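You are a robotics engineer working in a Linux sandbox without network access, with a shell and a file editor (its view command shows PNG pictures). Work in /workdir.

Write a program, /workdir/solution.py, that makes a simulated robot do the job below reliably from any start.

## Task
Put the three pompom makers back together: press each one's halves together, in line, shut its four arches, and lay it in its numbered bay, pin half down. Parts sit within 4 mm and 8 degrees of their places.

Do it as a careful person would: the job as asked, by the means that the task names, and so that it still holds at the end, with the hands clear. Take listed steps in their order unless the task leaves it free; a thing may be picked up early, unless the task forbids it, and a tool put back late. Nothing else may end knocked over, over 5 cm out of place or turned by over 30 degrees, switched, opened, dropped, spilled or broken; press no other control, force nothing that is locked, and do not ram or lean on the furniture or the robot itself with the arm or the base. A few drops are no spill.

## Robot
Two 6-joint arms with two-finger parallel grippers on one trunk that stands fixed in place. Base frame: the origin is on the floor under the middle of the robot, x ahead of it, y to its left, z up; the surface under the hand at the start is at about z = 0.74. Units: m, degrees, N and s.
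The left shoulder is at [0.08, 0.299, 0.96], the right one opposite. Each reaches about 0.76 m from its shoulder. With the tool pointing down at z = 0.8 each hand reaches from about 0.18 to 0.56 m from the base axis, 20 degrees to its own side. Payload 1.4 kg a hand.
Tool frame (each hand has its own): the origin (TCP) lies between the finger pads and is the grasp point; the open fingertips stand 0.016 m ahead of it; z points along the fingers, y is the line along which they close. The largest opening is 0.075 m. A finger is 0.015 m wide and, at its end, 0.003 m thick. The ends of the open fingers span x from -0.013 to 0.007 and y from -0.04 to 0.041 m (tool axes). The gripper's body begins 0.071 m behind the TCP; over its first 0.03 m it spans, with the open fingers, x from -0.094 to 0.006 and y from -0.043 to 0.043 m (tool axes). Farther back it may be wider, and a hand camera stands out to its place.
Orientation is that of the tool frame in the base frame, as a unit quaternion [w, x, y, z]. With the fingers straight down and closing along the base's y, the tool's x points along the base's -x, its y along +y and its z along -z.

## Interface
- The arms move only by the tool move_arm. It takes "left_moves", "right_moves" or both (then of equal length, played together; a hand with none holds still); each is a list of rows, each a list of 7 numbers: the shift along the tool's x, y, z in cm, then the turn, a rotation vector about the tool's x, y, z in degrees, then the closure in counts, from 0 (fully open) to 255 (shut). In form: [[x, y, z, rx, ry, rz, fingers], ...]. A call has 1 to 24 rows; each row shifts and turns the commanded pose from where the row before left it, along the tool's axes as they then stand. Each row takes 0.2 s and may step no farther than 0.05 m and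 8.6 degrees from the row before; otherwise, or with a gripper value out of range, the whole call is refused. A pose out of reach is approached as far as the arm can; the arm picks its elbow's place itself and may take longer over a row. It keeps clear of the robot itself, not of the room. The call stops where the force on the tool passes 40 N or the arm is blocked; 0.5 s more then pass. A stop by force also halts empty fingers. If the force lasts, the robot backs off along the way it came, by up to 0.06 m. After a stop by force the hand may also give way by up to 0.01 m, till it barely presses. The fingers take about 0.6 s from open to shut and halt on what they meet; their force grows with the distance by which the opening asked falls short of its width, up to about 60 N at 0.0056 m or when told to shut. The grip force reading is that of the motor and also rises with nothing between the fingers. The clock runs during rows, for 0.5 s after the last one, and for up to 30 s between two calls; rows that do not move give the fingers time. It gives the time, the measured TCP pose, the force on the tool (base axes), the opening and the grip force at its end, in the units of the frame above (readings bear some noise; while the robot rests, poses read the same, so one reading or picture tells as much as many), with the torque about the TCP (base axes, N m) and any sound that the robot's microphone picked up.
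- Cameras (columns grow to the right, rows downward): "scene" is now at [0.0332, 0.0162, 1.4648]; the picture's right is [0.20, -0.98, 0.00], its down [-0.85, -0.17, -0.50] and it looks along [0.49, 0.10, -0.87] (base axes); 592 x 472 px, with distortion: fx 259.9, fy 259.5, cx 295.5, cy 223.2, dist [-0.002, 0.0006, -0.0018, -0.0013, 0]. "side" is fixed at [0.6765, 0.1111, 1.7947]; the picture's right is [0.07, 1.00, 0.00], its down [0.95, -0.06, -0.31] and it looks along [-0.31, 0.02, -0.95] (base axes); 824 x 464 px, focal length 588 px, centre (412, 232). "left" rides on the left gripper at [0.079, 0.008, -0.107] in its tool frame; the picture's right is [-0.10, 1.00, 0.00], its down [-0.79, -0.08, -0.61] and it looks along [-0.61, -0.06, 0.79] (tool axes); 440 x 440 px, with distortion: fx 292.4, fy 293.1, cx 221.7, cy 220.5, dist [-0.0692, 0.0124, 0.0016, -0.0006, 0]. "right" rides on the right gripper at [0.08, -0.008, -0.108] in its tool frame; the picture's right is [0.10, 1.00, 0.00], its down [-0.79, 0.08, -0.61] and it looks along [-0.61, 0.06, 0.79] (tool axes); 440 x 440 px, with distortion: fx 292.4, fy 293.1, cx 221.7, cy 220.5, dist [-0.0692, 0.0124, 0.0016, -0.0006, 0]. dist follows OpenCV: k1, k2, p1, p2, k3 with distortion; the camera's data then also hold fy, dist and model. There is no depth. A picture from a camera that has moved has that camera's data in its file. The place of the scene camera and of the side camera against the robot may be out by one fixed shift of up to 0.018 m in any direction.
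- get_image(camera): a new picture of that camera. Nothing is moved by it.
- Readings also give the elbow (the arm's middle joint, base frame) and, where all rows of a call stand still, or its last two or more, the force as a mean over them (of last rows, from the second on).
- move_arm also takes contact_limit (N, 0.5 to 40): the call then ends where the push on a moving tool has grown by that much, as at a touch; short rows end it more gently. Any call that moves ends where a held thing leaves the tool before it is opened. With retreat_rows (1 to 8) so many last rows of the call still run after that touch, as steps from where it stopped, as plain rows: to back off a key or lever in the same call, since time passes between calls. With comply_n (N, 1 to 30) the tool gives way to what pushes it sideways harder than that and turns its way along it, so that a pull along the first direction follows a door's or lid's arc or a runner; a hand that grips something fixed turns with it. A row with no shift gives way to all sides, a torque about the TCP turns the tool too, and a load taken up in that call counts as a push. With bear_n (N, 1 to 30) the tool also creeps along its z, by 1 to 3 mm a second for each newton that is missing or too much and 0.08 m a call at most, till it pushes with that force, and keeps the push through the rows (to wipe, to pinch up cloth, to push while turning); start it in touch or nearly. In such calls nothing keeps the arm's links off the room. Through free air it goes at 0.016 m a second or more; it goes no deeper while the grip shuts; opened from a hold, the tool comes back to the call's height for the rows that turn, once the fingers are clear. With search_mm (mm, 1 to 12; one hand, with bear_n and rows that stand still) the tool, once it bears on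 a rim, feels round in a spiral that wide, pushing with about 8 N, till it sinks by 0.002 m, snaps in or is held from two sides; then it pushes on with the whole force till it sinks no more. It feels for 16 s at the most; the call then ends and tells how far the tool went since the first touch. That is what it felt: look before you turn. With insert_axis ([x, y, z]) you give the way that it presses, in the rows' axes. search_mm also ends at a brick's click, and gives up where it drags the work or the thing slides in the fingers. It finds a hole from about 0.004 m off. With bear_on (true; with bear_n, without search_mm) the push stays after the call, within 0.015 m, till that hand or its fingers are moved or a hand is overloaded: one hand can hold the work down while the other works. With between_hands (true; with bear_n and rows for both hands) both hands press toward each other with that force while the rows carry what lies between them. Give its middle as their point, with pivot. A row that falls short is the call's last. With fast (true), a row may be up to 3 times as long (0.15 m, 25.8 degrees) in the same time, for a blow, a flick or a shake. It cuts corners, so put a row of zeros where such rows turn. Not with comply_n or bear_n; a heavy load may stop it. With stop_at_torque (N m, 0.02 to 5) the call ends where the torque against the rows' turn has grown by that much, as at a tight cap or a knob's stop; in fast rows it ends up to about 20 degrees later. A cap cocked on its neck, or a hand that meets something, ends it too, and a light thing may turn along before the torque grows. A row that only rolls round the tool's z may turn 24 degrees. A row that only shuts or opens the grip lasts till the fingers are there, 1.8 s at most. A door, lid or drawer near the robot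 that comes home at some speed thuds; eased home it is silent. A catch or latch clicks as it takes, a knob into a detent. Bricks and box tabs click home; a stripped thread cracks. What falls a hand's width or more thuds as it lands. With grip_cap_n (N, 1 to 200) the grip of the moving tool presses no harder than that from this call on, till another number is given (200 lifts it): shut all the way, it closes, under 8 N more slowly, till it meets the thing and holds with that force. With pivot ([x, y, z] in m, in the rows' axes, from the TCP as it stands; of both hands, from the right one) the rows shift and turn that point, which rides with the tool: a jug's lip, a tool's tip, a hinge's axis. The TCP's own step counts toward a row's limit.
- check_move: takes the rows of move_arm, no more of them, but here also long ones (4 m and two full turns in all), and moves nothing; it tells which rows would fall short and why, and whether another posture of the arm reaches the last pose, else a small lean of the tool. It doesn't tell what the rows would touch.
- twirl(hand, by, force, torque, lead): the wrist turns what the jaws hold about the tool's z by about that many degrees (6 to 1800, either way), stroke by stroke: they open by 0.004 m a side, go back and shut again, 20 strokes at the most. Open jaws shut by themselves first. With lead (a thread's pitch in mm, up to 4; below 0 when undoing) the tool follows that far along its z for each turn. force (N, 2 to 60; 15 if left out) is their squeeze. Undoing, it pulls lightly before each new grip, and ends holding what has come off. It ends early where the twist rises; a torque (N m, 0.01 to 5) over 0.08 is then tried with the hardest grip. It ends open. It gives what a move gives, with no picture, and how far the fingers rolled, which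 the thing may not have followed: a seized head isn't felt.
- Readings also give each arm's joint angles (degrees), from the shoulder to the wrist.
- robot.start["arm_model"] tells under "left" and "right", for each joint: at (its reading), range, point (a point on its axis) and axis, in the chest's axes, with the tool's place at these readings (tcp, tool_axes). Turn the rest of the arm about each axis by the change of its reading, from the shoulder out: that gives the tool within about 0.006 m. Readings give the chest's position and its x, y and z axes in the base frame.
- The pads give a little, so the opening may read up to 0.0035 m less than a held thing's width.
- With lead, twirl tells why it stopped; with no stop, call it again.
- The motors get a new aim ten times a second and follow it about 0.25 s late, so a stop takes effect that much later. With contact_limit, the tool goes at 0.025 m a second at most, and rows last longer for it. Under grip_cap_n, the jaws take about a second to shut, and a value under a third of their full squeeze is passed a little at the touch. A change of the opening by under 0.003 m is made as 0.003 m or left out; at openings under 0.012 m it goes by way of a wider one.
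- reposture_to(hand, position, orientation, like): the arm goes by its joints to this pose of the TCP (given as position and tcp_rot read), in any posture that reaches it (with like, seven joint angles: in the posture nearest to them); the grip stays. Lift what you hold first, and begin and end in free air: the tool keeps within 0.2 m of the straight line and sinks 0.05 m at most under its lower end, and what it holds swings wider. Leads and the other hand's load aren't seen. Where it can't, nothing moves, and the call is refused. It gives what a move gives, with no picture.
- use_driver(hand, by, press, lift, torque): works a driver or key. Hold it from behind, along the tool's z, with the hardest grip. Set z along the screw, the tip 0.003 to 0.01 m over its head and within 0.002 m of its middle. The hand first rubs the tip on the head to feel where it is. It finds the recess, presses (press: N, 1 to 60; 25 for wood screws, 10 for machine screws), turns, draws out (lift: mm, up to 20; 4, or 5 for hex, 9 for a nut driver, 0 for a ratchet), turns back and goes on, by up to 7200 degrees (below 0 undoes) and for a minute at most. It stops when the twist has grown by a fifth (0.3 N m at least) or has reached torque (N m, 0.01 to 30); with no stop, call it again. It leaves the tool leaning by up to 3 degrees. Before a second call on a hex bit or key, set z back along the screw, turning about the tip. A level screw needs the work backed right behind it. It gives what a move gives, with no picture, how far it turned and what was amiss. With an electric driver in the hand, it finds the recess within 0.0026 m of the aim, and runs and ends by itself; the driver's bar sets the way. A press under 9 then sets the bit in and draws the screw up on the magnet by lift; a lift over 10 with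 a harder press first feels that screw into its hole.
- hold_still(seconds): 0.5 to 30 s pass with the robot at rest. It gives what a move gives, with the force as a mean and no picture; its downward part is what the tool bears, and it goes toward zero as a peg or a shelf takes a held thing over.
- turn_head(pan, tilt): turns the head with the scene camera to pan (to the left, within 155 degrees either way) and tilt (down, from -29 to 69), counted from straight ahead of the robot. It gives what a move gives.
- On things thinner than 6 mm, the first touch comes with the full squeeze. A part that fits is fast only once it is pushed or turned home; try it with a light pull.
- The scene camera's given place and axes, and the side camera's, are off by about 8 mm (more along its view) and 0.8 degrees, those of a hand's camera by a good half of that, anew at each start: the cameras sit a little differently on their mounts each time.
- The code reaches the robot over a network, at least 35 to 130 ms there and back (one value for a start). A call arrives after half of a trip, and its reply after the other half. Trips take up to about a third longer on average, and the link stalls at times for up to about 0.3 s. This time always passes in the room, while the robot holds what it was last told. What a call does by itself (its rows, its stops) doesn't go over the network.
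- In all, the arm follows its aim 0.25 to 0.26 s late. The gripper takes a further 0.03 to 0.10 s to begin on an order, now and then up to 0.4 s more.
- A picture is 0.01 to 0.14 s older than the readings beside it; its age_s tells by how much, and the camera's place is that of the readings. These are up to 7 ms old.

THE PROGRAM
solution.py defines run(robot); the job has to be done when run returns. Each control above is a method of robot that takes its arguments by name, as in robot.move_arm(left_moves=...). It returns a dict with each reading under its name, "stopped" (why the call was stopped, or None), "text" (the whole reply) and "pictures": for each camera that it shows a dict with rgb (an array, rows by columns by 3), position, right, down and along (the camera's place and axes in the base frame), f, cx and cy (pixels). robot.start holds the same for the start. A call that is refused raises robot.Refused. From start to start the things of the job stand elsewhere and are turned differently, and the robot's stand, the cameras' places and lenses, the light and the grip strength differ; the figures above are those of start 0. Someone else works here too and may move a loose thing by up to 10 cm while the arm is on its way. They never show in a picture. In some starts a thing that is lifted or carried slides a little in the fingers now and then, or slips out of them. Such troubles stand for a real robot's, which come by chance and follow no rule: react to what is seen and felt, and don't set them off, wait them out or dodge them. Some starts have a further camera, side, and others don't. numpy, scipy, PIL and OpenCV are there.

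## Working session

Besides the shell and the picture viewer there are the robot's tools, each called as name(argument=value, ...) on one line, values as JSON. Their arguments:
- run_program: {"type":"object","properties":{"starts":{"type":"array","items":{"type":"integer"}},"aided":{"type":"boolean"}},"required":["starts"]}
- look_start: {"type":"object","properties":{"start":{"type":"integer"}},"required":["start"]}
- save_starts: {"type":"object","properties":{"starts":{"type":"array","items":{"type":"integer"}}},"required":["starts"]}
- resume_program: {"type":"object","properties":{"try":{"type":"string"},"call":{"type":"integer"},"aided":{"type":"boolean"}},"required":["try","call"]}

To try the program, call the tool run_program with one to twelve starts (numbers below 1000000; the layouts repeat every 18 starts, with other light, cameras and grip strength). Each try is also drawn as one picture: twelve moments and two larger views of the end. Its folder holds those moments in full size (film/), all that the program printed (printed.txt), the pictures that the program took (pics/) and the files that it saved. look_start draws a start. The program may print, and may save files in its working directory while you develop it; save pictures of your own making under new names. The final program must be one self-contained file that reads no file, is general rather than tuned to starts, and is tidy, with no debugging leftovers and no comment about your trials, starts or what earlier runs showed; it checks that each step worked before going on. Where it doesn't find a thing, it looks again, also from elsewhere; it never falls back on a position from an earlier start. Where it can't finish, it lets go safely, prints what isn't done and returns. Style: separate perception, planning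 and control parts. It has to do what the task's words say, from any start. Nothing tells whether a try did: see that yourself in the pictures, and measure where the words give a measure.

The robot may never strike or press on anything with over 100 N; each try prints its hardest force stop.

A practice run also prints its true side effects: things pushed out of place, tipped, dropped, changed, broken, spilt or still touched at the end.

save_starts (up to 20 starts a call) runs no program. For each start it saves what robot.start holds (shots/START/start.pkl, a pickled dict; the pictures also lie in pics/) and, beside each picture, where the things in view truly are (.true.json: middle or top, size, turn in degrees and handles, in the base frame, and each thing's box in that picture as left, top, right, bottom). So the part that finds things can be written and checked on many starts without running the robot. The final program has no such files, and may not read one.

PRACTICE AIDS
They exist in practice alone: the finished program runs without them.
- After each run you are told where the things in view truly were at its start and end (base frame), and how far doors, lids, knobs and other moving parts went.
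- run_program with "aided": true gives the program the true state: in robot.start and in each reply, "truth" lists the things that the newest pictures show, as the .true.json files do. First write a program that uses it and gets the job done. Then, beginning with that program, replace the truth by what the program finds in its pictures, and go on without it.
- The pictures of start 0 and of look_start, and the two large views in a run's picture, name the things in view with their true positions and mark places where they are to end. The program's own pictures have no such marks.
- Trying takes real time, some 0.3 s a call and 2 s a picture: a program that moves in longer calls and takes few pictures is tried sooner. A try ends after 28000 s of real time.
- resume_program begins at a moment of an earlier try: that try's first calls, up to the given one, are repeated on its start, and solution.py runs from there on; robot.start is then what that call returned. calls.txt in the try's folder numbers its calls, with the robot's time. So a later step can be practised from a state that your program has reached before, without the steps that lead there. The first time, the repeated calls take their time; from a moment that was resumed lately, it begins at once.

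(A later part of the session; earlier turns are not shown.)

```bash
cd /workdir; cmp solution.py tmp/sol_053.py && echo same; wc -l solution.py src/*.py; ls runs | tail -20
```

```text
same
  2302 solution.py
   126 src/0_head.py
   253 src/1_shapes.py
   312 src/2_fit.py
   274 src/3_find.py
   190 src/4_calib.py
   212 src/5_control.py
   360 src/6_plan.py
   208 src/7_scene.py
   367 src/8_job.py
  4604 total
046_start1041
047_start1023
048_start1023
049_start1041
050_start1024
050_start1025
050_start1026
050_start1027
050_start1028
050_start1029
051_start157
052_start157
053_start1100
053_start1101
053_start1102
053_start1103
053_start1104
053_start1105
054_start1103
054_start1104
```

run_program(starts=[1106,1107,1108,1109,1110,1111])

```text
start 1106: the program ran to its end; ended at 957 s after 518 calls; force stops 0; side effects: none; picture: runs/055_start1106/film.png
truly, at the start (base frame, m): pin half middle [0.581, 0.292, 0.762], turned -13.0 degrees; pin half middle [0.599, 0.182, 0.762], turned 168.0 degrees; pin half middle [0.517, 0.076, 0.762], turned -166.0 degrees; socket half middle [0.522, -0.569, 0.757], turned -60.0 degrees; socket half middle [0.482, -0.224, 0.757], turned 107.0 degrees; socket half middle [0.565, -0.469, 0.757], turned -28.0 degrees; blue second upper arch middle [0.497, -0.435, 0.754], turned to 169.0 degrees (shut 0.0, open 180.0); white second upper arch middle [0.493, -0.522, 0.754], turned to 171.0 degrees (shut 0.0, open 180.0); teal second upper arch middle [0.503, -0.286, 0.754], turned to 170.0 degrees (shut 0.0, open 180.0); white second lower arch middle [0.527, 0.305, 0.76], turned to 168.0 degrees (shut 0.0, open 180.0); white first upper arch middle [0.549, -0.617, 0.754], turned to 166.0 degrees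 (shut 0.0, open 180.0); teal first upper arch middle [0.462, -0.162, 0.754], turned to 168.0 degrees (shut 0.0, open 180.0); blue first upper arch middle [0.633, -0.502, 0.754], turned to 170.0 degrees (shut 0.0, open 180.0)
truly, at the end (base frame, m): pin half middle [0.642, -0.057, 0.77], turned -4.0 degrees; pin half middle [0.64, -0.121, 0.77], turned 179.0 degrees; pin half middle [0.64, -0.194, 0.77], turned 179.0 degrees; socket half middle [0.642, -0.057, 0.782], turned -3.0 degrees; socket half middle [0.64, -0.121, 0.782], turned 179.0 degrees; socket half middle [0.64, -0.194, 0.782], turned -1.0 degrees
truly, parts that move: blue second upper arch turns from 0 (shut) to 180 (open) degrees: 169 at the start, -0 to 169 on the way, 0 at the end; white second upper arch turns from 0 (shut) to 180 (open) degrees: 171 at the start, -0 to 171 on the way, 0 at the end; teal second upper arch turns from 0 (shut) to 180 (open) degrees: 170 at the start, -0 to 170 on the way, 0 at the end; white second lower arch turns from 0 (shut) to 180 (open) degrees: 168 at the start, -0 to 168 on the way, 0 at the end; white first upper arch turns from 0 (shut) to 180 (open) degrees: 166 at the start, -0 to 166 on the way, 0 at the end; teal first upper arch turns from 0 (shut) to 180 (open) degrees: 168 at the start, -0 to 168 on the way, 0 at the end; blue first upper arch turns from 0 (shut) to 180 (open) degrees: 170 at the start, -0 to 170 on the way, 0 at the end; teal first lower arch turns from 0 (shut) to 180 (open) degrees: 170 at the start, -0 to 170.1 on the way, 0 at the end
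The 38 mm maker lies shut in its bay.
The 48 mm maker lies shut in its bay.
The 58 mm maker lies shut in its bay.

start 1107: the program ran to its end; ended at 1014 s after 540 calls; force stops 0; side effects: none; picture: runs/055_start1107/film.png
truly, at the start (base frame, m): pin half middle [0.336, 0.115, 0.762], turned -137.0 degrees; pin half middle [0.344, 0.395, 0.762], turned 42.0 degrees; pin half middle [0.481, 0.203, 0.762], turned 116.0 degrees; socket half middle [0.435, -0.412, 0.757], turned 41.0 degrees; socket half middle [0.412, -0.005, 0.757], turned 103.0 degrees; socket half middle [0.441, -0.301, 0.757], turned 24.0 degrees; white second upper arch middle [0.394, -0.449, 0.754], turned to 171.0 degrees (shut 0.0, open 180.0); blue second upper arch middle [0.373, -0.334, 0.754], turned to 169.0 degrees (shut 0.0, open 180.0); teal second lower arch middle [0.296, 0.35, 0.76], turned to 169.0 degrees (shut 0.0, open 180.0); white second lower arch middle [0.376, 0.153, 0.76], turned to 168.0 degrees (shut 0.0, open 180.0); blue first lower arch middle [0.446, 0.271, 0.761], turned to 168.0 degrees (shut 0.0, open 180.0); white first upper arch middle [0.478, -0.377, 0.754], turned to 166.0 degrees (shut 0.0, open 180.0); white first lower arch middle [0.297, 0.076, 0.76], turned to 172.0 degrees (shut 0.0, open 180.0); teal first upper arch middle [0.397, 0.059, 0.754], turned to 168.0 degrees (shut 0.0, open 180.0); teal first lower arch middle [0.391, 0.44, 0.76], turned to 170.0 degrees (shut 0.0, open 180.0); blue second lower arch middle [0.517, 0.137, 0.761], turned to 170.0 degrees (shut 0.0, open 180.0)
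truly, at the end (base frame, m): pin half middle [0.538, 0.041, 0.77], turned 0.0 degrees; pin half middle [0.541, -0.021, 0.77], turned 179.0 degrees; pin half middle [0.539, -0.095, 0.77], turned 0.0 degrees; socket half middle [0.538, 0.041, 0.782], turned -179.0 degrees; socket half middle [0.541, -0.021, 0.782], turned 180.0 degrees; socket half middle [0.539, -0.095, 0.782], turned 0.0 degrees; pompom kit box middle [0.344, -0.809, 0.758], turned 3.0 degrees
truly, parts that move: white second upper arch turns from 0 (shut) to 180 (open) degrees: 171 at the start, -0 to 171 on the way, 0 at the end; blue second upper arch turns from 0 (shut) to 180 (open) degrees: 169 at the start, -0 to 169 on the way, -0 at the end; teal second lower arch turns from 0 (shut) to 180 (open) degrees: 169 at the start, -0 to 169 on the way, 0 at the end; white second lower arch turns from 0 (shut) to 180 (open) degrees: 168 at the start, -0 to 168 on the way, 0 at the end; blue first lower arch turns from 0 (shut) to 180 (open) degrees: 168 at the start, -0 to 168 on the way, 0 at the end; white first upper arch turns from 0 (shut) to 180 (open) degrees: 166 at the start, 0 to 166.1 on the way, 0 at the end; white first lower arch turns from 0 (shut) to 180 (open) degrees: 172 at the start, -0 to 172 on the way, 0 at the end; teal first upper arch turns from 0 (shut) to 180 (open) degrees: 168 at the start, 0 to 168.6 on the way, 0 at the end
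Looking again, because the 38 mm pin half is not where it was.
The 38 mm maker lies shut in its bay.
The 48 mm maker lies shut in its bay.
The 58 mm maker lies shut in its bay.

start 1108: the program ran to its end; ended at 993 s after 516 calls; force stops 0; side effects: none; picture: runs/055_start1108/film.png
truly, at the start (base frame, m): pin half middle [0.429, 0.128, 0.762], turned -1.0 degrees; pin half middle [0.43, 0.361, 0.762], turned 11.0 degrees; pin half middle [0.489, 0.221, 0.762], turned 136.0 degrees; socket half middle [0.354, -0.38, 0.757], turned 165.0 degrees; socket half middle [0.324, -0.039, 0.757], turned 57.0 degrees; socket half middle [0.421, -0.288, 0.757], turned 4.0 degrees; white first upper arch middle [0.301, -0.365, 0.754], turned to 166.0 degrees (shut 0.0, open 180.0); white second lower arch middle [0.374, 0.129, 0.76], turned to 168.0 degrees (shut 0.0, open 180.0); white second upper arch middle [0.408, -0.393, 0.754], turned to 171.0 degrees (shut 0.0, open 180.0); blue second upper arch middle [0.346, -0.296, 0.754], turned to 169.0 degrees (shut 0.0, open 180.0); teal first upper arch middle [0.359, 0.016, 0.754], turned to 168.0 degrees (shut 0.0, open 180.0); blue first lower arch middle [0.433, 0.272, 0.761], turned to 168.0 degrees (shut 0.0, open 180.0); white first lower arch middle [0.484, 0.129, 0.76], turned to 172.0 degrees (shut 0.0, open 180.0); teal second lower arch middle [0.366, 0.347, 0.76], turned to 169.0 degrees (shut 0.0, open 180.0); work board middle [0.436, -0.03, 0.744], turned -90.0 degrees; blue second lower arch middle [0.546, 0.171, 0.761], turned to 170.0 degrees (shut 0.0, open 180.0)
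truly, at the end (base frame, m): pin half middle [0.539, 0.041, 0.77], turned 0.0 degrees; pin half middle [0.538, -0.022, 0.77], turned 0.0 degrees; pin half middle [0.538, -0.097, 0.77], turned 179.0 degrees; socket half middle [0.539, 0.041, 0.782], turned -180.0 degrees; socket half middle [0.538, -0.022, 0.782], turned 180.0 degrees; socket half middle [0.538, -0.097, 0.782], turned 0.0 degrees; pompom kit box middle [0.344, -0.809, 0.758], turned 3.0 degrees
truly, parts that move: white first upper arch turns from 0 (shut) to 180 (open) degrees: 166 at the start, 0 to 166.1 on the way, 0 at the end; white second lower arch turns from 0 (shut) to 180 (open) degrees: 168 at the start, -0 to 168.1 on the way, 0 at the end; white second upper arch turns from 0 (shut) to 180 (open) degrees: 171 at the start, -0 to 171 on the way, 0 at the end; blue second upper arch turns from 0 (shut) to 180 (open) degrees: 169 at the start, -0 to 170.5 on the way, 0 at the end; teal first upper arch turns from 0 (shut) to 180 (open) degrees: 168 at the start, -0 to 168 on the way, 0 at the end; blue first lower arch turns from 0 (shut) to 180 (open) degrees: 168 at the start, -0 to 168 on the way, 0 at the end; white first lower arch turns from 0 (shut) to 180 (open) degrees: 172 at the start, -0 to 172.1 on the way, 0 at the end; teal second lower arch turns from 0 (shut) to 180 (open) degrees: 169 at the start, -0 to 169 on the way, -0 at the end
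The 38 mm maker lies shut in its bay.
The 48 mm maker lies shut in its bay.
The 58 mm maker lies shut in its bay.

start 1109: the program ran to its end; ended at 891 s after 488 calls; force stops 0; side effects: none; picture: runs/055_start1109/film.png
truly, at the start (base frame, m): pin half middle [0.396, -0.05, 0.762], turned -7.0 degrees; pin half middle [0.434, 0.219, 0.762], turned -149.0 degrees; pin half middle [0.471, 0.132, 0.762], turned 6.0 degrees; socket half middle [0.486, -0.561, 0.757], turned -102.0 degrees; socket half middle [0.447, -0.244, 0.757], turned 130.0 degrees; socket half middle [0.422, -0.463, 0.757], turned -84.0 degrees; white second lower arch middle [0.341, -0.044, 0.76], turned to 168.0 degrees (shut 0.0, open 180.0); blue second lower arch middle [0.396, 0.121, 0.761], turned to 170.0 degrees (shut 0.0, open 180.0); teal first lower arch middle [0.379, 0.183, 0.76], turned to 170.0 degrees (shut 0.0, open 180.0); white first lower arch middle [0.451, -0.055, 0.76], turned to 172.0 degrees (shut 0.0, open 180.0); blue first upper arch middle [0.433, -0.538, 0.754], turned to 170.0 degrees (shut 0.0, open 180.0); blue second upper arch middle [0.412, -0.388, 0.754], turned to 169.0 degrees (shut 0.0, open 180.0); white second upper arch middle [0.496, -0.507, 0.754], turned to 171.0 degrees (shut 0.0, open 180.0); white first upper arch middle [0.474, -0.615, 0.754], turned to 166.0 degrees (shut 0.0, open 180.0); teal first upper arch middle [0.404, -0.194, 0.754], turned to 168.0 degrees (shut 0.0, open 180.0); work board middle [0.486, -0.13, 0.744], turned -90.0 degrees
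truly, at the end (base frame, m): pin half middle [0.59, -0.059, 0.77], turned 0.0 degrees; pin half middle [0.59, -0.123, 0.77], turned 0.0 degrees; pin half middle [0.588, -0.197, 0.77], turned -2.0 degrees; socket half middle [0.59, -0.059, 0.782], turned -1.0 degrees; socket half middle [0.59, -0.123, 0.782], turned 179.0 degrees; socket half middle [0.588, -0.197, 0.782], turned -2.0 degrees
truly, parts that move: white second lower arch turns from 0 (shut) to 180 (open) degrees: 168 at the start, -0 to 168 on the way, 0 at the end; blue second lower arch turns from 0 (shut) to 180 (open) degrees: 170 at the start, -0 to 170 on the way, 0 at the end; teal first lower arch turns from 0 (shut) to 180 (open) degrees: 170 at the start, -0 to 170 on the way, 0 at the end; white first lower arch turns from 0 (shut) to 180 (open) degrees: 172 at the start, -0 to 172 on the way, 0 at the end; blue first upper arch turns from 0 (shut) to 180 (open) degrees: 170 at the start, -0 to 170 on the way, 0 at the end; blue second upper arch turns from 0 (shut) to 180 (open) degrees: 169 at the start, 0 to 169 on the way, 0 at the end; white second upper arch turns from 0 (shut) to 180 (open) degrees: 171 at the start, 0 to 171.1 on the way, 0 at the end; white first upper arch turns from 0 (shut) to 180 (open) degrees: 166 at the start, -0 to 166 on the way, 0 at the end
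The 38 mm maker lies shut in its bay.
The 48 mm maker lies shut in its bay.
The 58 mm maker lies shut in its bay.

start 1110: the program ran to its end; ended at 1029 s after 547 calls; force stops 0; side effects: none; picture: runs/055_start1110/film.png
truly, at the start (base frame, m): pin half middle [0.465, 0.092, 0.762], turned -120.0 degrees; pin half middle [0.559, 0.472, 0.76], turned 35.0 degrees; pin half middle [0.481, 0.273, 0.762], turned -120.0 degrees; socket half middle [0.486, -0.415, 0.757], turned 22.0 degrees; socket half middle [0.464, -0.343, 0.757], turned -179.0 degrees; socket half middle [0.611, -0.244, 0.757], turned 19.0 degrees; white second upper arch middle [0.436, -0.437, 0.754], turned to 171.0 degrees (shut 0.0, open 180.0); teal first upper arch middle [0.399, -0.345, 0.754], turned to 168.0 degrees (shut 0.0, open 180.0); teal second lower arch middle [0.506, 0.434, 0.765], turned to 169.0 degrees (shut 0.0, open 180.0); blue second lower arch middle [0.516, 0.34, 0.761], turned to 170.0 degrees (shut 0.0, open 180.0); white first upper arch middle [0.537, -0.395, 0.754], turned to 166.0 degrees (shut 0.0, open 180.0); teal second upper arch middle [0.529, -0.34, 0.754], turned to 170.0 degrees (shut 0.0, open 180.0); blue first lower arch middle [0.444, 0.207, 0.761], turned to 168.0 degrees (shut 0.0, open 180.0); blue second upper arch middle [0.54, -0.27, 0.754], turned to 169.0 degrees (shut 0.0, open 180.0); pompom kit box middle [0.444, -0.759, 0.758], turned 3.0 degrees; teal first lower arch middle [0.611, 0.511, 0.751], turned to 170.0 degrees (shut 0.0, open 180.0)
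truly, at the end (base frame, m): pin half middle [0.641, 0.092, 0.77], turned 1.0 degrees; pin half middle [0.639, 0.029, 0.77], turned -1.0 degrees; pin half middle [0.641, -0.045, 0.77], turned -1.0 degrees; socket half middle [0.641, 0.092, 0.782], turned 2.0 degrees; socket half middle [0.639, 0.029, 0.782], turned 179.0 degrees; socket half middle [0.641, -0.045, 0.782], turned -1.0 degrees; pompom kit box middle [0.444, -0.759, 0.758], turned 3.0 degrees
truly, parts that move: white second upper arch turns from 0 (shut) to 180 (open) degrees: 171 at the start, -0 to 171 on the way, 0 at the end; teal first upper arch turns from 0 (shut) to 180 (open) degrees: 168 at the start, -0 to 168 on the way, -0 at the end; teal second lower arch turns from 0 (shut) to 180 (open) degrees: 169 at the start, -0 to 169.2 on the way, -0 at the end; blue second lower arch turns from 0 (shut) to 180 (open) degrees: 170 at the start, -0 to 170 on the way, -0 at the end; white first upper arch turns from 0 (shut) to 180 (open) degrees: 166 at the start, -0 to 166 on the way, 0 at the end; teal second upper arch turns from 0 (shut) to 180 (open) degrees: 170 at the start, -0 to 170 on the way, 0 at the end; blue first lower arch turns from 0 (shut) to 180 (open) degrees: 168 at the start, 0 to 168 on the way, -0 at the end; blue second upper arch turns from 0 (shut) to 180 (open) degrees: 169 at the start, -0 to 169.1 on the way, 0 at the end
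The 38 mm maker lies shut in its bay.
The 48 mm maker lies shut in its bay.
The 58 mm maker lies shut in its bay.

start 1111: the program ran to its end; ended at 976 s after 514 calls; force stops 0; side effects: none; picture: runs/055_start1111/film.png
truly, at the start (base frame, m): pin half middle [0.395, 0.044, 0.762], turned 74.0 degrees; pin half middle [0.462, 0.344, 0.762], turned -24.0 degrees; pin half middle [0.535, 0.219, 0.762], turned -171.0 degrees; socket half middle [0.402, -0.489, 0.757], turned -144.0 degrees; socket half middle [0.438, -0.133, 0.757], turned -73.0 degrees; socket half middle [0.516, -0.415, 0.757], turned -57.0 degrees; white first upper arch middle [0.357, -0.52, 0.754], turned to 166.0 degrees (shut 0.0, open 180.0); white second upper arch middle [0.446, -0.455, 0.754], turned to 171.0 degrees (shut 0.0, open 180.0); white first lower arch middle [0.409, 0.097, 0.76], turned to 172.0 degrees (shut 0.0, open 180.0); white second lower arch middle [0.379, -0.009, 0.76], turned to 168.0 degrees (shut 0.0, open 180.0); blue second upper arch middle [0.472, -0.353, 0.754], turned to 169.0 degrees (shut 0.0, open 180.0); blue first lower arch middle [0.46, 0.206, 0.761], turned to 168.0 degrees (shut 0.0, open 180.0); teal second upper arch middle [0.417, -0.071, 0.754], turned to 170.0 degrees (shut 0.0, open 180.0); blue first upper arch middle [0.56, -0.476, 0.754], turned to 170.0 degrees (shut 0.0, open 180.0); teal first upper arch middle [0.458, -0.195, 0.754], turned to 168.0 degrees (shut 0.0, open 180.0); teal second lower arch middle [0.401, 0.369, 0.76], turned to 169.0 degrees (shut 0.0, open 180.0)
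truly, at the end (base frame, m): pin half middle [0.591, -0.009, 0.77], turned -179.0 degrees; pin half middle [0.587, -0.071, 0.77], turned 0.0 degrees; pin half middle [0.59, -0.146, 0.77], turned 180.0 degrees; socket half middle [0.591, -0.009, 0.782], turned 1.0 degrees; socket half middle [0.587, -0.071, 0.782], turned 0.0 degrees; socket half middle [0.59, -0.146, 0.782], turned -1.0 degrees
truly, parts that move: white first upper arch turns from 0 (shut) to 180 (open) degrees: 166 at the start, -0 to 166 on the way, 0 at the end; white second upper arch turns from 0 (shut) to 180 (open) degrees: 171 at the start, 0 to 171 on the way, 0 at the end; white first lower arch turns from 0 (shut) to 180 (open) degrees: 172 at the start, -0 to 172.1 on the way, 0 at the end; white second lower arch turns from 0 (shut) to 180 (open) degrees: 168 at the start, 0 to 168 on the way, 0 at the end; blue second upper arch turns from 0 (shut) to 180 (open) degrees: 169 at the start, 0 to 169 on the way, 0 at the end; blue first lower arch turns from 0 (shut) to 180 (open) degrees: 168 at the start, -0 to 168 on the way, 0 at the end; teal second upper arch turns from 0 (shut) to 180 (open) degrees: 170 at the start, -0 to 170 on the way, 0 at the end; blue first upper arch turns from 0 (shut) to 180 (open) degrees: 170 at the start, -0 to 170 on the way, 0 at the end
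The 38 mm maker lies shut in its bay.
The 48 mm maker lies shut in its bay.
The 58 mm maker lies shut in its bay.
```

```bash
cd /workdir; sed -n 1,420p solution.py
```

```text
"""Reassembles three pompom makers and lays each in its numbered bay.

Parts of this file: geometry, shapes, perception, calibration, control, planning, job.
Lengths are in metres and angles in radians, unless a name or a comment says otherwise.
Poses are 4 x 4 matrices in the base frame.
"""
from dataclasses import dataclass, replace
from functools import lru_cache
from itertools import islice, product

import cv2
import numpy as np
from scipy import sparse
from scipy.spatial import cKDTree
from scipy.spatial.transform import Rotation

MM = 1e-3
DEG = np.pi / 180
SIZES = (38, 48, 58)
BOARD_TOP = 0.749
TIP = 0.016                     # fingertips ahead of the TCP
MAX_GAP = 0.075


class Setback(Exception):
    """A step did not work; the job looks again and tries anew."""


# =============================================================================================
# Geometry
# =============================================================================================

def rotation(vector):
    return cv2.Rodrigues(np.asarray(vector, float))[0]


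def rotation_vector(matrix):
    return Rotation.from_matrix(matrix[..., :3, :3]).as_rotvec()


def pose(position=(0, 0, 0), axes=np.eye(3)):
    result = np.eye(4)
    result[:3, :3], result[:3, 3] = axes, position
    return result


def shift(x=0.0, y=0.0, z=0.0):
    return pose((x, y, z))


def turn(x=0.0, y=0.0, z=0.0):
    return pose(axes=rotation((x, y, z)))


def level(x, y, z, yaw):
    return shift(x, y, z) @ turn(z=yaw)


def inverse(a):
    return pose(-a[:3, :3].T @ a[:3, 3], a[:3, :3].T)


def apply(a, points):
    return np.asarray(points, float) @ a[:3, :3].T + a[:3, 3]


def apply_all(poses, points):
    return points @ poses[..., :3, :3].swapaxes(-1, -2) + poses[..., None, :3, 3]


def raised(a, height):
    return shift(z=height) @ a


def difference(a, b):
    """Shift and rotation vector, in base axes, that take pose a to pose b."""
    turned = rotation_vector(b[..., :3, :3] @ a[..., :3, :3].swapaxes(-1, -2))
    return np.concatenate([b[..., :3, 3] - a[..., :3, 3], turned], -1)


def displaced(a, change):
    return pose(a[:3, 3] + change[:3], rotation(change[3:6]) @ a[:3, :3])


def distance(a, b):
    return np.linalg.norm(a[:3, 3] - b[:3, 3])


def yaw_of(a):
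    return np.arctan2(a[..., 1, 0], a[..., 0, 0])


def heading_of(tools):
    """The direction in which a tool's camera looks, seen from above."""
    return np.arctan2(-tools[..., 1, 0], -tools[..., 0, 0])


def tilt_of(a):
    return np.arccos(np.clip(a[2, 2], -1, 1))


def levelled(a):
    return level(*a[:3, 3], yaw_of(a))


def settled(a):
    """The pose without a tilt that is too slight to be real."""
    return levelled(a) if tilt_of(a) < 3 * DEG else a


def wrap(angle, period=2 * np.pi):
    return (angle + period / 2) % period - period / 2


def polar(radius, angle):
    return np.stack([radius * np.cos(angle), radius * np.sin(angle)], -1)


def ramp(values, start, end):
    return np.clip((values - start) / (end - start), 0, 1).astype(np.float32)


def tool_down(yaw=0.0, pitch=0.0, roll=0.0):
    """Fingers down, closing along y; pitch leans the hand back, roll leans it to the right."""
    return turn(z=yaw) @ turn(y=-pitch) @ turn(x=roll) @ turn(y=np.pi)


# =============================================================================================
# Shapes (drawn in millimetres)
# =============================================================================================

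HUB, ARCH, STEEL, PRINT, WOOD, FINGER, DIGITS = range(7)
LABEL = {38: 7, 48: 8, 58: 9}
HOLDER = (0, "holder")          # things are named (size, kind)
HALF_HEIGHT = 16 * MM           # a half's origin lies in the plane where the halves meet
REST = {"pin": HALF_HEIGHT, "socket": 0.0, "maker": HALF_HEIGHT, "holder": 0.0}      # origin over the underside
WIDE_OPEN = 169 * DEG
APPARENT = {38: 1.012, 48: 1.003, 58: 1.0}      # the brighter the plastic, the larger it looks
BOARD_HALF, HOLDER_HALF = np.array([180, 440]) * MM, np.array([69, 107]) * MM
BAY_FLOOR, HOLDER_TOP = 7 * MM, 20.4 * MM
BAY_PLACE = {38: (9 * MM, 74 * MM), 48: (9 * MM, 10 * MM), 58: (9 * MM, -64 * MM)}


@dataclass(frozen=True)
class Mesh:
    """Triangles with a material and a link each; link k > 0 turns about hinges[k - 1]."""
    faces: np.ndarray
    material: np.ndarray
    link: np.ndarray
    hinges: np.ndarray


def build_mesh(pieces, hinges=(), scale=1.0):
    counts = [len(faces) for faces, _, _ in pieces]
    return Mesh(np.concatenate([p[0] for p in pieces]) * scale * MM, np.repeat([p[1] for p in pieces], counts),
                np.repeat([p[2] for p in pieces], counts), np.reshape(hinges, (-1, 3)) * scale * MM)


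def loft(rings, endless=False):
    """Outward-facing triangles between successive closed rings."""
    rings = np.asarray(rings, float)
    k, n, _ = rings.shape
    i, j = np.meshgrid(np.arange(k if endless else k - 1), np.arange(n), indexing="ij")
    a, b, c, d = i * n + j, i * n + (j + 1) % n, (i + 1) % k * n + (j + 1) % n, (i + 1) % k * n + j
    corners = np.concatenate([np.stack([a, b, c], -1), np.stack([a, c, d], -1)])
    faces = [rings.reshape(-1, 3)[corners.reshape(-1, 3)]]
    for ring in () if endless else (rings[0], rings[-1][::-1]):
        faces.append(np.stack([np.roll(ring, -1, 0), ring, np.broadcast_to(ring.mean(0), ring.shape)], 1))
    faces = np.concatenate(faces)
    return faces if np.linalg.det(faces).sum() > 0 else faces[:, ::-1]


def at_height(outline, z):
    return np.c_[outline, np.full(len(outline), z)]


def lathe(profile, x=0.0, sides=14):
    around = np.arange(sides) * 2 * np.pi / sides
    return loft([at_height(polar(radius, around) + (x, 0), z) for radius, z in profile])


def wall(xs, inner, outer, bottom, top):
    return loft([[(x, a, bottom), (x, b, bottom), (x, b, top), (x, a, top)]
                 for x, a, b in np.broadcast(xs, inner, outer)])


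def block(low, high, cells):
    faces = []
    for k, (side, order) in product(range(3), ((high, 1), (low, -1))):
        i, j = (k + 1) % 3, (k + 2) % 3
        grid = np.full((cells[i] + 1, cells[j] + 1, 3), float(side[k]))
        grid[..., i] = np.linspace(low[i], high[i], cells[i] + 1)[:, None]
        grid[..., j] = np.linspace(low[j], high[j], cells[j] + 1)
        a, b, c, d = grid[:-1, :-1], grid[1:, :-1], grid[1:, 1:], grid[:-1, 1:]
        both = np.concatenate([np.stack([a, b, c], 2), np.stack([a, c, d], 2)])
        faces.append(both.reshape(-1, 3, 3)[:, ::order])
    return np.concatenate(faces)


def hinge_reach(size):
    """From the middle of a maker to a hinge."""
    return (size / 2 + 10) * MM


def disc_width(size):
    return 0.746 * size * MM


def hub_faces(size):
    """One end of the bar and one side of the pierced disc."""
    h = hinge_reach(size) / MM
    width = np.r_[np.linspace(0.133 * size, 5.25, 9), 4.7, 3.15, 0.8]
    faces = [wall(np.r_[np.linspace(0, h, 9), h + 2.4, h + 4.2, h + 5.25], -width, width, 0, 3)]
    for first, middle, last in ((10, 50, 70), (70, 90, 110), (110, 130, 170)):
        around = np.linspace(first, last, 13) * DEG
        rim = polar(size * (0.373 - 0.0175 * (1 - np.abs(np.cos(6 * around))) ** 1.5), around)
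        rim = np.r_[rim, rim[-1:] * 0.75, rim[-1:] * 0.5, [[0, 0]], rim[:1] * 0.5, rim[:1] * 0.75]
        centre = polar(0.258 * size, middle * DEG)
        hole = centre + 0.056 * size * (rim - centre) / np.linalg.norm(rim - centre, axis=1)[:, None]
        rings = [at_height(rim, 0.4), at_height(rim, 2.55), at_height(hole, 2.55), at_height(hole, 0.4)]
        faces.append(loft(rings, endless=True))
    return np.concatenate(faces)


def arch_faces(size):
    """A shut arch: the trough, the arm to the hinge at +x, the barrel and the catch."""
    h, outer, inner = hinge_reach(size) / MM, size / 2 + 0.58, 0.198 * size
    across = polar(1, np.linspace(0, np.pi, 11)).round(9)
    across = np.sign(across) * np.abs(across) ** 0.35
    profile = np.r_[across * ((outer - inner) / 2, 7.55), across[::-1] * ((outer - inner) / 2 - 2.1, 6.55)]
    profile += (outer + inner) / 2, 8.3
    trough = loft([np.c_[polar(profile[:, 0], a) + (0, 0.52), profile[:, 1]] for a in np.linspace(0, np.pi, 17)])
    catch_x = np.r_[np.linspace(inner, h - 6.3, 5), h + np.array([-3.5, 0.5, 4.8, 9.9])]
    catch_y = np.r_[[0.62] * 5, 4.9, 5.5, 4.65, 6.8]
    catch = wall(catch_x, catch_y, catch_y + np.r_[[2.3] * 5, [1.7] * 4], 3.8, 15.35)
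    arm = wall(np.linspace(-h, -inner, 6), 0.62, 2.92, 3.8, 15.35)
    return np.concatenate([trough, catch, arm, lathe([(4.95, 3.8), (4.95, 15.35)], -h)]) * (-1, -1, 1)


def half_pieces(size, socket, first_link=1):
    h = hinge_reach(size) / MM
    pieces = [(lathe([(6.4, 2.9), (5, 5.5), (3.65, 16)]), HUB, 0), (lathe([(3.5, -0.05), (3.5, 0.1)], sides=8), PRINT, 0)]
    if not socket:
        pieces.append((lathe([(1.35, 16), (1.35, 24.3), (0.7, 25.3)], sides=8), STEEL, 0))
    for link, sign in enumerate((1, -1), first_link):
        pieces += [(hub_faces(size) * (sign, sign, 1), HUB, 0), (arch_faces(size) * (sign, sign, 1), ARCH, link),
                   (lathe([(2, -0.2), (2, 16.05)], sign * h, 10), STEEL, 0)]
    if socket:
        return [(((0, 0, 16) + faces * (1, 1, -1))[:, ::-1], material, link) for faces, material, link in pieces]
    return [(faces - (0, 0, 16), material, link) for faces, material, link in pieces]


@lru_cache(None)
def part_mesh(size, kind):
    """A "pin" half, a "socket" half or a whole "maker". An arch's angle is 0 when shut."""
    h = hinge_reach(size) / MM
    hinges = [(h, 0, 0), (-h, 0, 0)]
    if kind == "maker":
        return build_mesh(half_pieces(size, False) + half_pieces(size, True, 3), hinges * 2, APPARENT[size])
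    return build_mesh(half_pieces(size, kind == "socket"), hinges, APPARENT[size])


@lru_cache(None)
def holder_mesh():
    top, floor, pieces, edge = HOLDER_TOP / MM, BAY_FLOOR / MM, [], 107
    for size in SIZES:
        x, y = np.divide(BAY_PLACE[size], MM)
        near, far, right, left = x - size / 2 - 23.1, x + size / 2 + 23.1, y - size / 2 - 2.3, y + size / 2 + 2.3
        pieces += [(block((-69, left, 0), (69, edge, top), (8, 1, 2)), WOOD, 0),
                   (block((-69, right, 0), (near, left, top), (2, 3, 2)), WOOD, 0),
                   (block((far, right, 0), (69, left, top), (1, 3, 2)), WOOD, 0),
                   (block((near, right, 0), (far, left, floor), (8, 5, 1)), HUB, 0),
                   (block((-65.6, y - 18.1, top), (-47.2, y + 18.1, top + 0.1), (4, 6, 1)), LABEL[size], 0),
                   (block((-62.9, y - 10, top), (-49.9, y + 10, top + 0.2), (1, 1, 1)), DIGITS, 0)]
        edge = right
    return build_mesh(pieces + [(block((-69, -107, 0), (69, edge, top), (8, 1, 2)), WOOD, 0)])


def title(name):
    return "holder" if name == HOLDER else f"{name[0]} mm {name[1]}" + " half" * (name[1] != "maker")


def on_board(board, points, margin=0.0):
    return (np.abs(apply(inverse(board), points)[..., :2]) < BOARD_HALF - margin).all(-1)


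def bay_pose(holder, size):
    """Where a maker lies in its bay."""
    return levelled(holder) @ shift(*BAY_PLACE[size], BAY_FLOOR + HALF_HEIGHT)


def finger_mesh(gap):
    """The two wedge-shaped fingers in the tool frame."""
    z = np.r_[16, 15, 13, 10, np.linspace(5, -50, 12)]
    rounding = np.r_[4.45, 2.2, 0.7, [0] * 13]
    front = np.interp(z, (-50, 16), (10.6, 8.2)) - rounding
    back = np.interp(z, (-50, 16), (-51.6, -5.25)) + rounding
    thick = np.interp(z, (-50, -20, 0, 13, 16), (19, 7.4, 3.35, 2.05, 0.4))
    one = loft([[(a, 0, h), ((2 * a + b) / 3, 0, h), ((a + 2 * b) / 3, 0, h), (b, 0, h), (b, t, h), (a, t, h), (a, t / 2, h)]
                for a, b, t, h in zip(front, back, thick, z)]) + (0, gap / MM / 2, 0)
    return build_mesh([(one, FINGER, 0), ((one * (1, -1, 1))[:, ::-1], FINGER, 0)])


def box_corners(xs, ys, zs):
    return np.array(list(product(xs, ys, zs)), float) * MM


class Body:
    """A mesh at a pose, with the angles of its arches."""

    def __init__(self, mesh, place, angles=()):
        self.mesh, self.pose, self.angles = mesh, place.copy(), np.array(angles, float)

    def at(self, place):
        return Body(self.mesh, place, self.angles)

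    def facing(self, yaw):
        """The same part, described so that its x axis points to the side of this direction."""
        if abs(wrap(yaw_of(self.pose) - yaw)) <= np.pi / 2:
            return self
        return Body(self.mesh, self.pose @ turn(z=np.pi), self.angles.reshape(-1, 2)[:, ::-1].ravel())

    def faces(self):
        faces = self.mesh.faces.copy()
        for link, (angle, hinge) in enumerate(zip(self.angles, self.mesh.hinges), 1):
            own = self.mesh.link == link
            faces[own] = (faces[own] - hinge) @ rotation((0, 0, angle)).T + hinge
        return apply(self.pose, faces)

    def motion(self, points, links):
        """How points on these links move with shift, rotation and arch angles."""
        rates = np.zeros((len(points), 6 + len(self.angles), 3))
        rates[:, :3] = np.eye(3)
        rates[:, 3:6] = np.cross(np.eye(3), (points - self.pose[:3, 3])[:, None])
        for link, hinge in enumerate(apply(self.pose, self.mesh.hinges), 1):
            rates[links == link, 5 + link] = np.cross(self.pose[:3, 2], points[links == link] - hinge)
        return rates

    def change_from(self, other):
        return np.r_[difference(other.pose, self.pose), self.angles - other.angles]

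    def changed(self, change):
        return Body(self.mesh, displaced(self.pose, change), self.angles + change[6:])


def joined(size, pin, socket):
    """The maker that these halves form, where the socket half is."""
    return Body(part_mesh(size, "maker"), socket.pose, np.r_[pin.facing(yaw_of(socket.pose)).angles, socket.angles])


def covers(body, point, within=8 * MM):
    """Whether a point lies this close to the body, seen from above."""
    return np.linalg.norm(body.faces()[:, 0, :2] - point, axis=1).min() < within


def overlap(a, b):
    return covers(a, b.pose[:2, 3]) or covers(b, a.pose[:2, 3])


def company(things, name):
    """The things that this one lies on or under."""
    def together(a, b):
        if a == HOLDER:
            return (np.abs(apply(inverse(things[a].pose), things[b].pose[:3, 3])[:2]) < HOLDER_HALF + 0.01).all()
        return together(b, a) if b == HOLDER else distance(things[a].pose, things[b].pose) < 0.04

    return [other for other in things if other != name and together(name, other)]


def laden_holder(things, without=None):
    """The holder and the parts in it as one rigid body."""
    holder = things[HOLDER]
    faces, material = [holder_mesh().faces], [holder_mesh().material]
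    for name in set(company(things, HOLDER)) - {without}:
        faces.append(apply(inverse(holder.pose), things[name].faces()))
        material.append(np.where(things[name].mesh.material == ARCH, LABEL[name[0]], things[name].mesh.material))
    material = np.concatenate(material)
    return Body(Mesh(np.concatenate(faces), material, 0 * material, np.zeros((0, 3))), holder.pose)


# =============================================================================================
# Perception: fitting shapes to a picture
# =============================================================================================

OPPONENT = np.float32([[0.33, 0.33, 0.33], [1, 0, -1], [-0.5, 1, -0.5]])

# Schedules of a fit, stage by stage: pixel size, iterations, and whether light and shade count beside colour.
NEAR_BY_COLOUR = ((3, 6, False), (2, 4, False), (1, 10, True))
WIDE_BY_COLOUR = ((6, 6, False),) + NEAR_BY_COLOUR
FAR_BY_COLOUR = ((10, 6, False),) + WIDE_BY_COLOUR
NEAR_BY_SHADE = ((3, 4, True), (2, 3, True), (1, 10, True))
CLOSE_BY_SHADE, CLOSEST_BY_SHADE = NEAR_BY_SHADE[1:], ((1, 12, True),)
WIDE_BY_SHADE = ((6, 6, True), (3, 6, True), (2, 4, True), (1, 10, True))


def blur(image, sigma):
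    return cv2.GaussianBlur(image, (0, 0), sigma)


def colour_traits(rgb):
    """Greenness, blueness and lightness; a change of light shifts them alike for all colours."""
    log = np.log(rgb + 8)
    return np.stack([log[..., 1] - log[..., 0], log[..., 2] - log[..., 1], log.mean(-1)], -1)


def redness_of(traits):
    return -traits[..., 0] - traits[..., 1]


def filled_in(image, known, reach):
    """The image as carried over from its known pixels to all others."""
    known = known[..., None]
    return ((blur(image * known, reach) + 0.003 * blur(image * known, 10) + 1e-6 * image.mean((0, 1)))
            / (blur(known, reach) + 0.003 * blur(known, 10) + 1e-6)[..., None])


def camera_pose(picture):
    u, _, v = np.linalg.svd(np.array([picture["right"], picture["down"], picture["along"]], float).T)
    return pose(picture["position"], u @ v)
```

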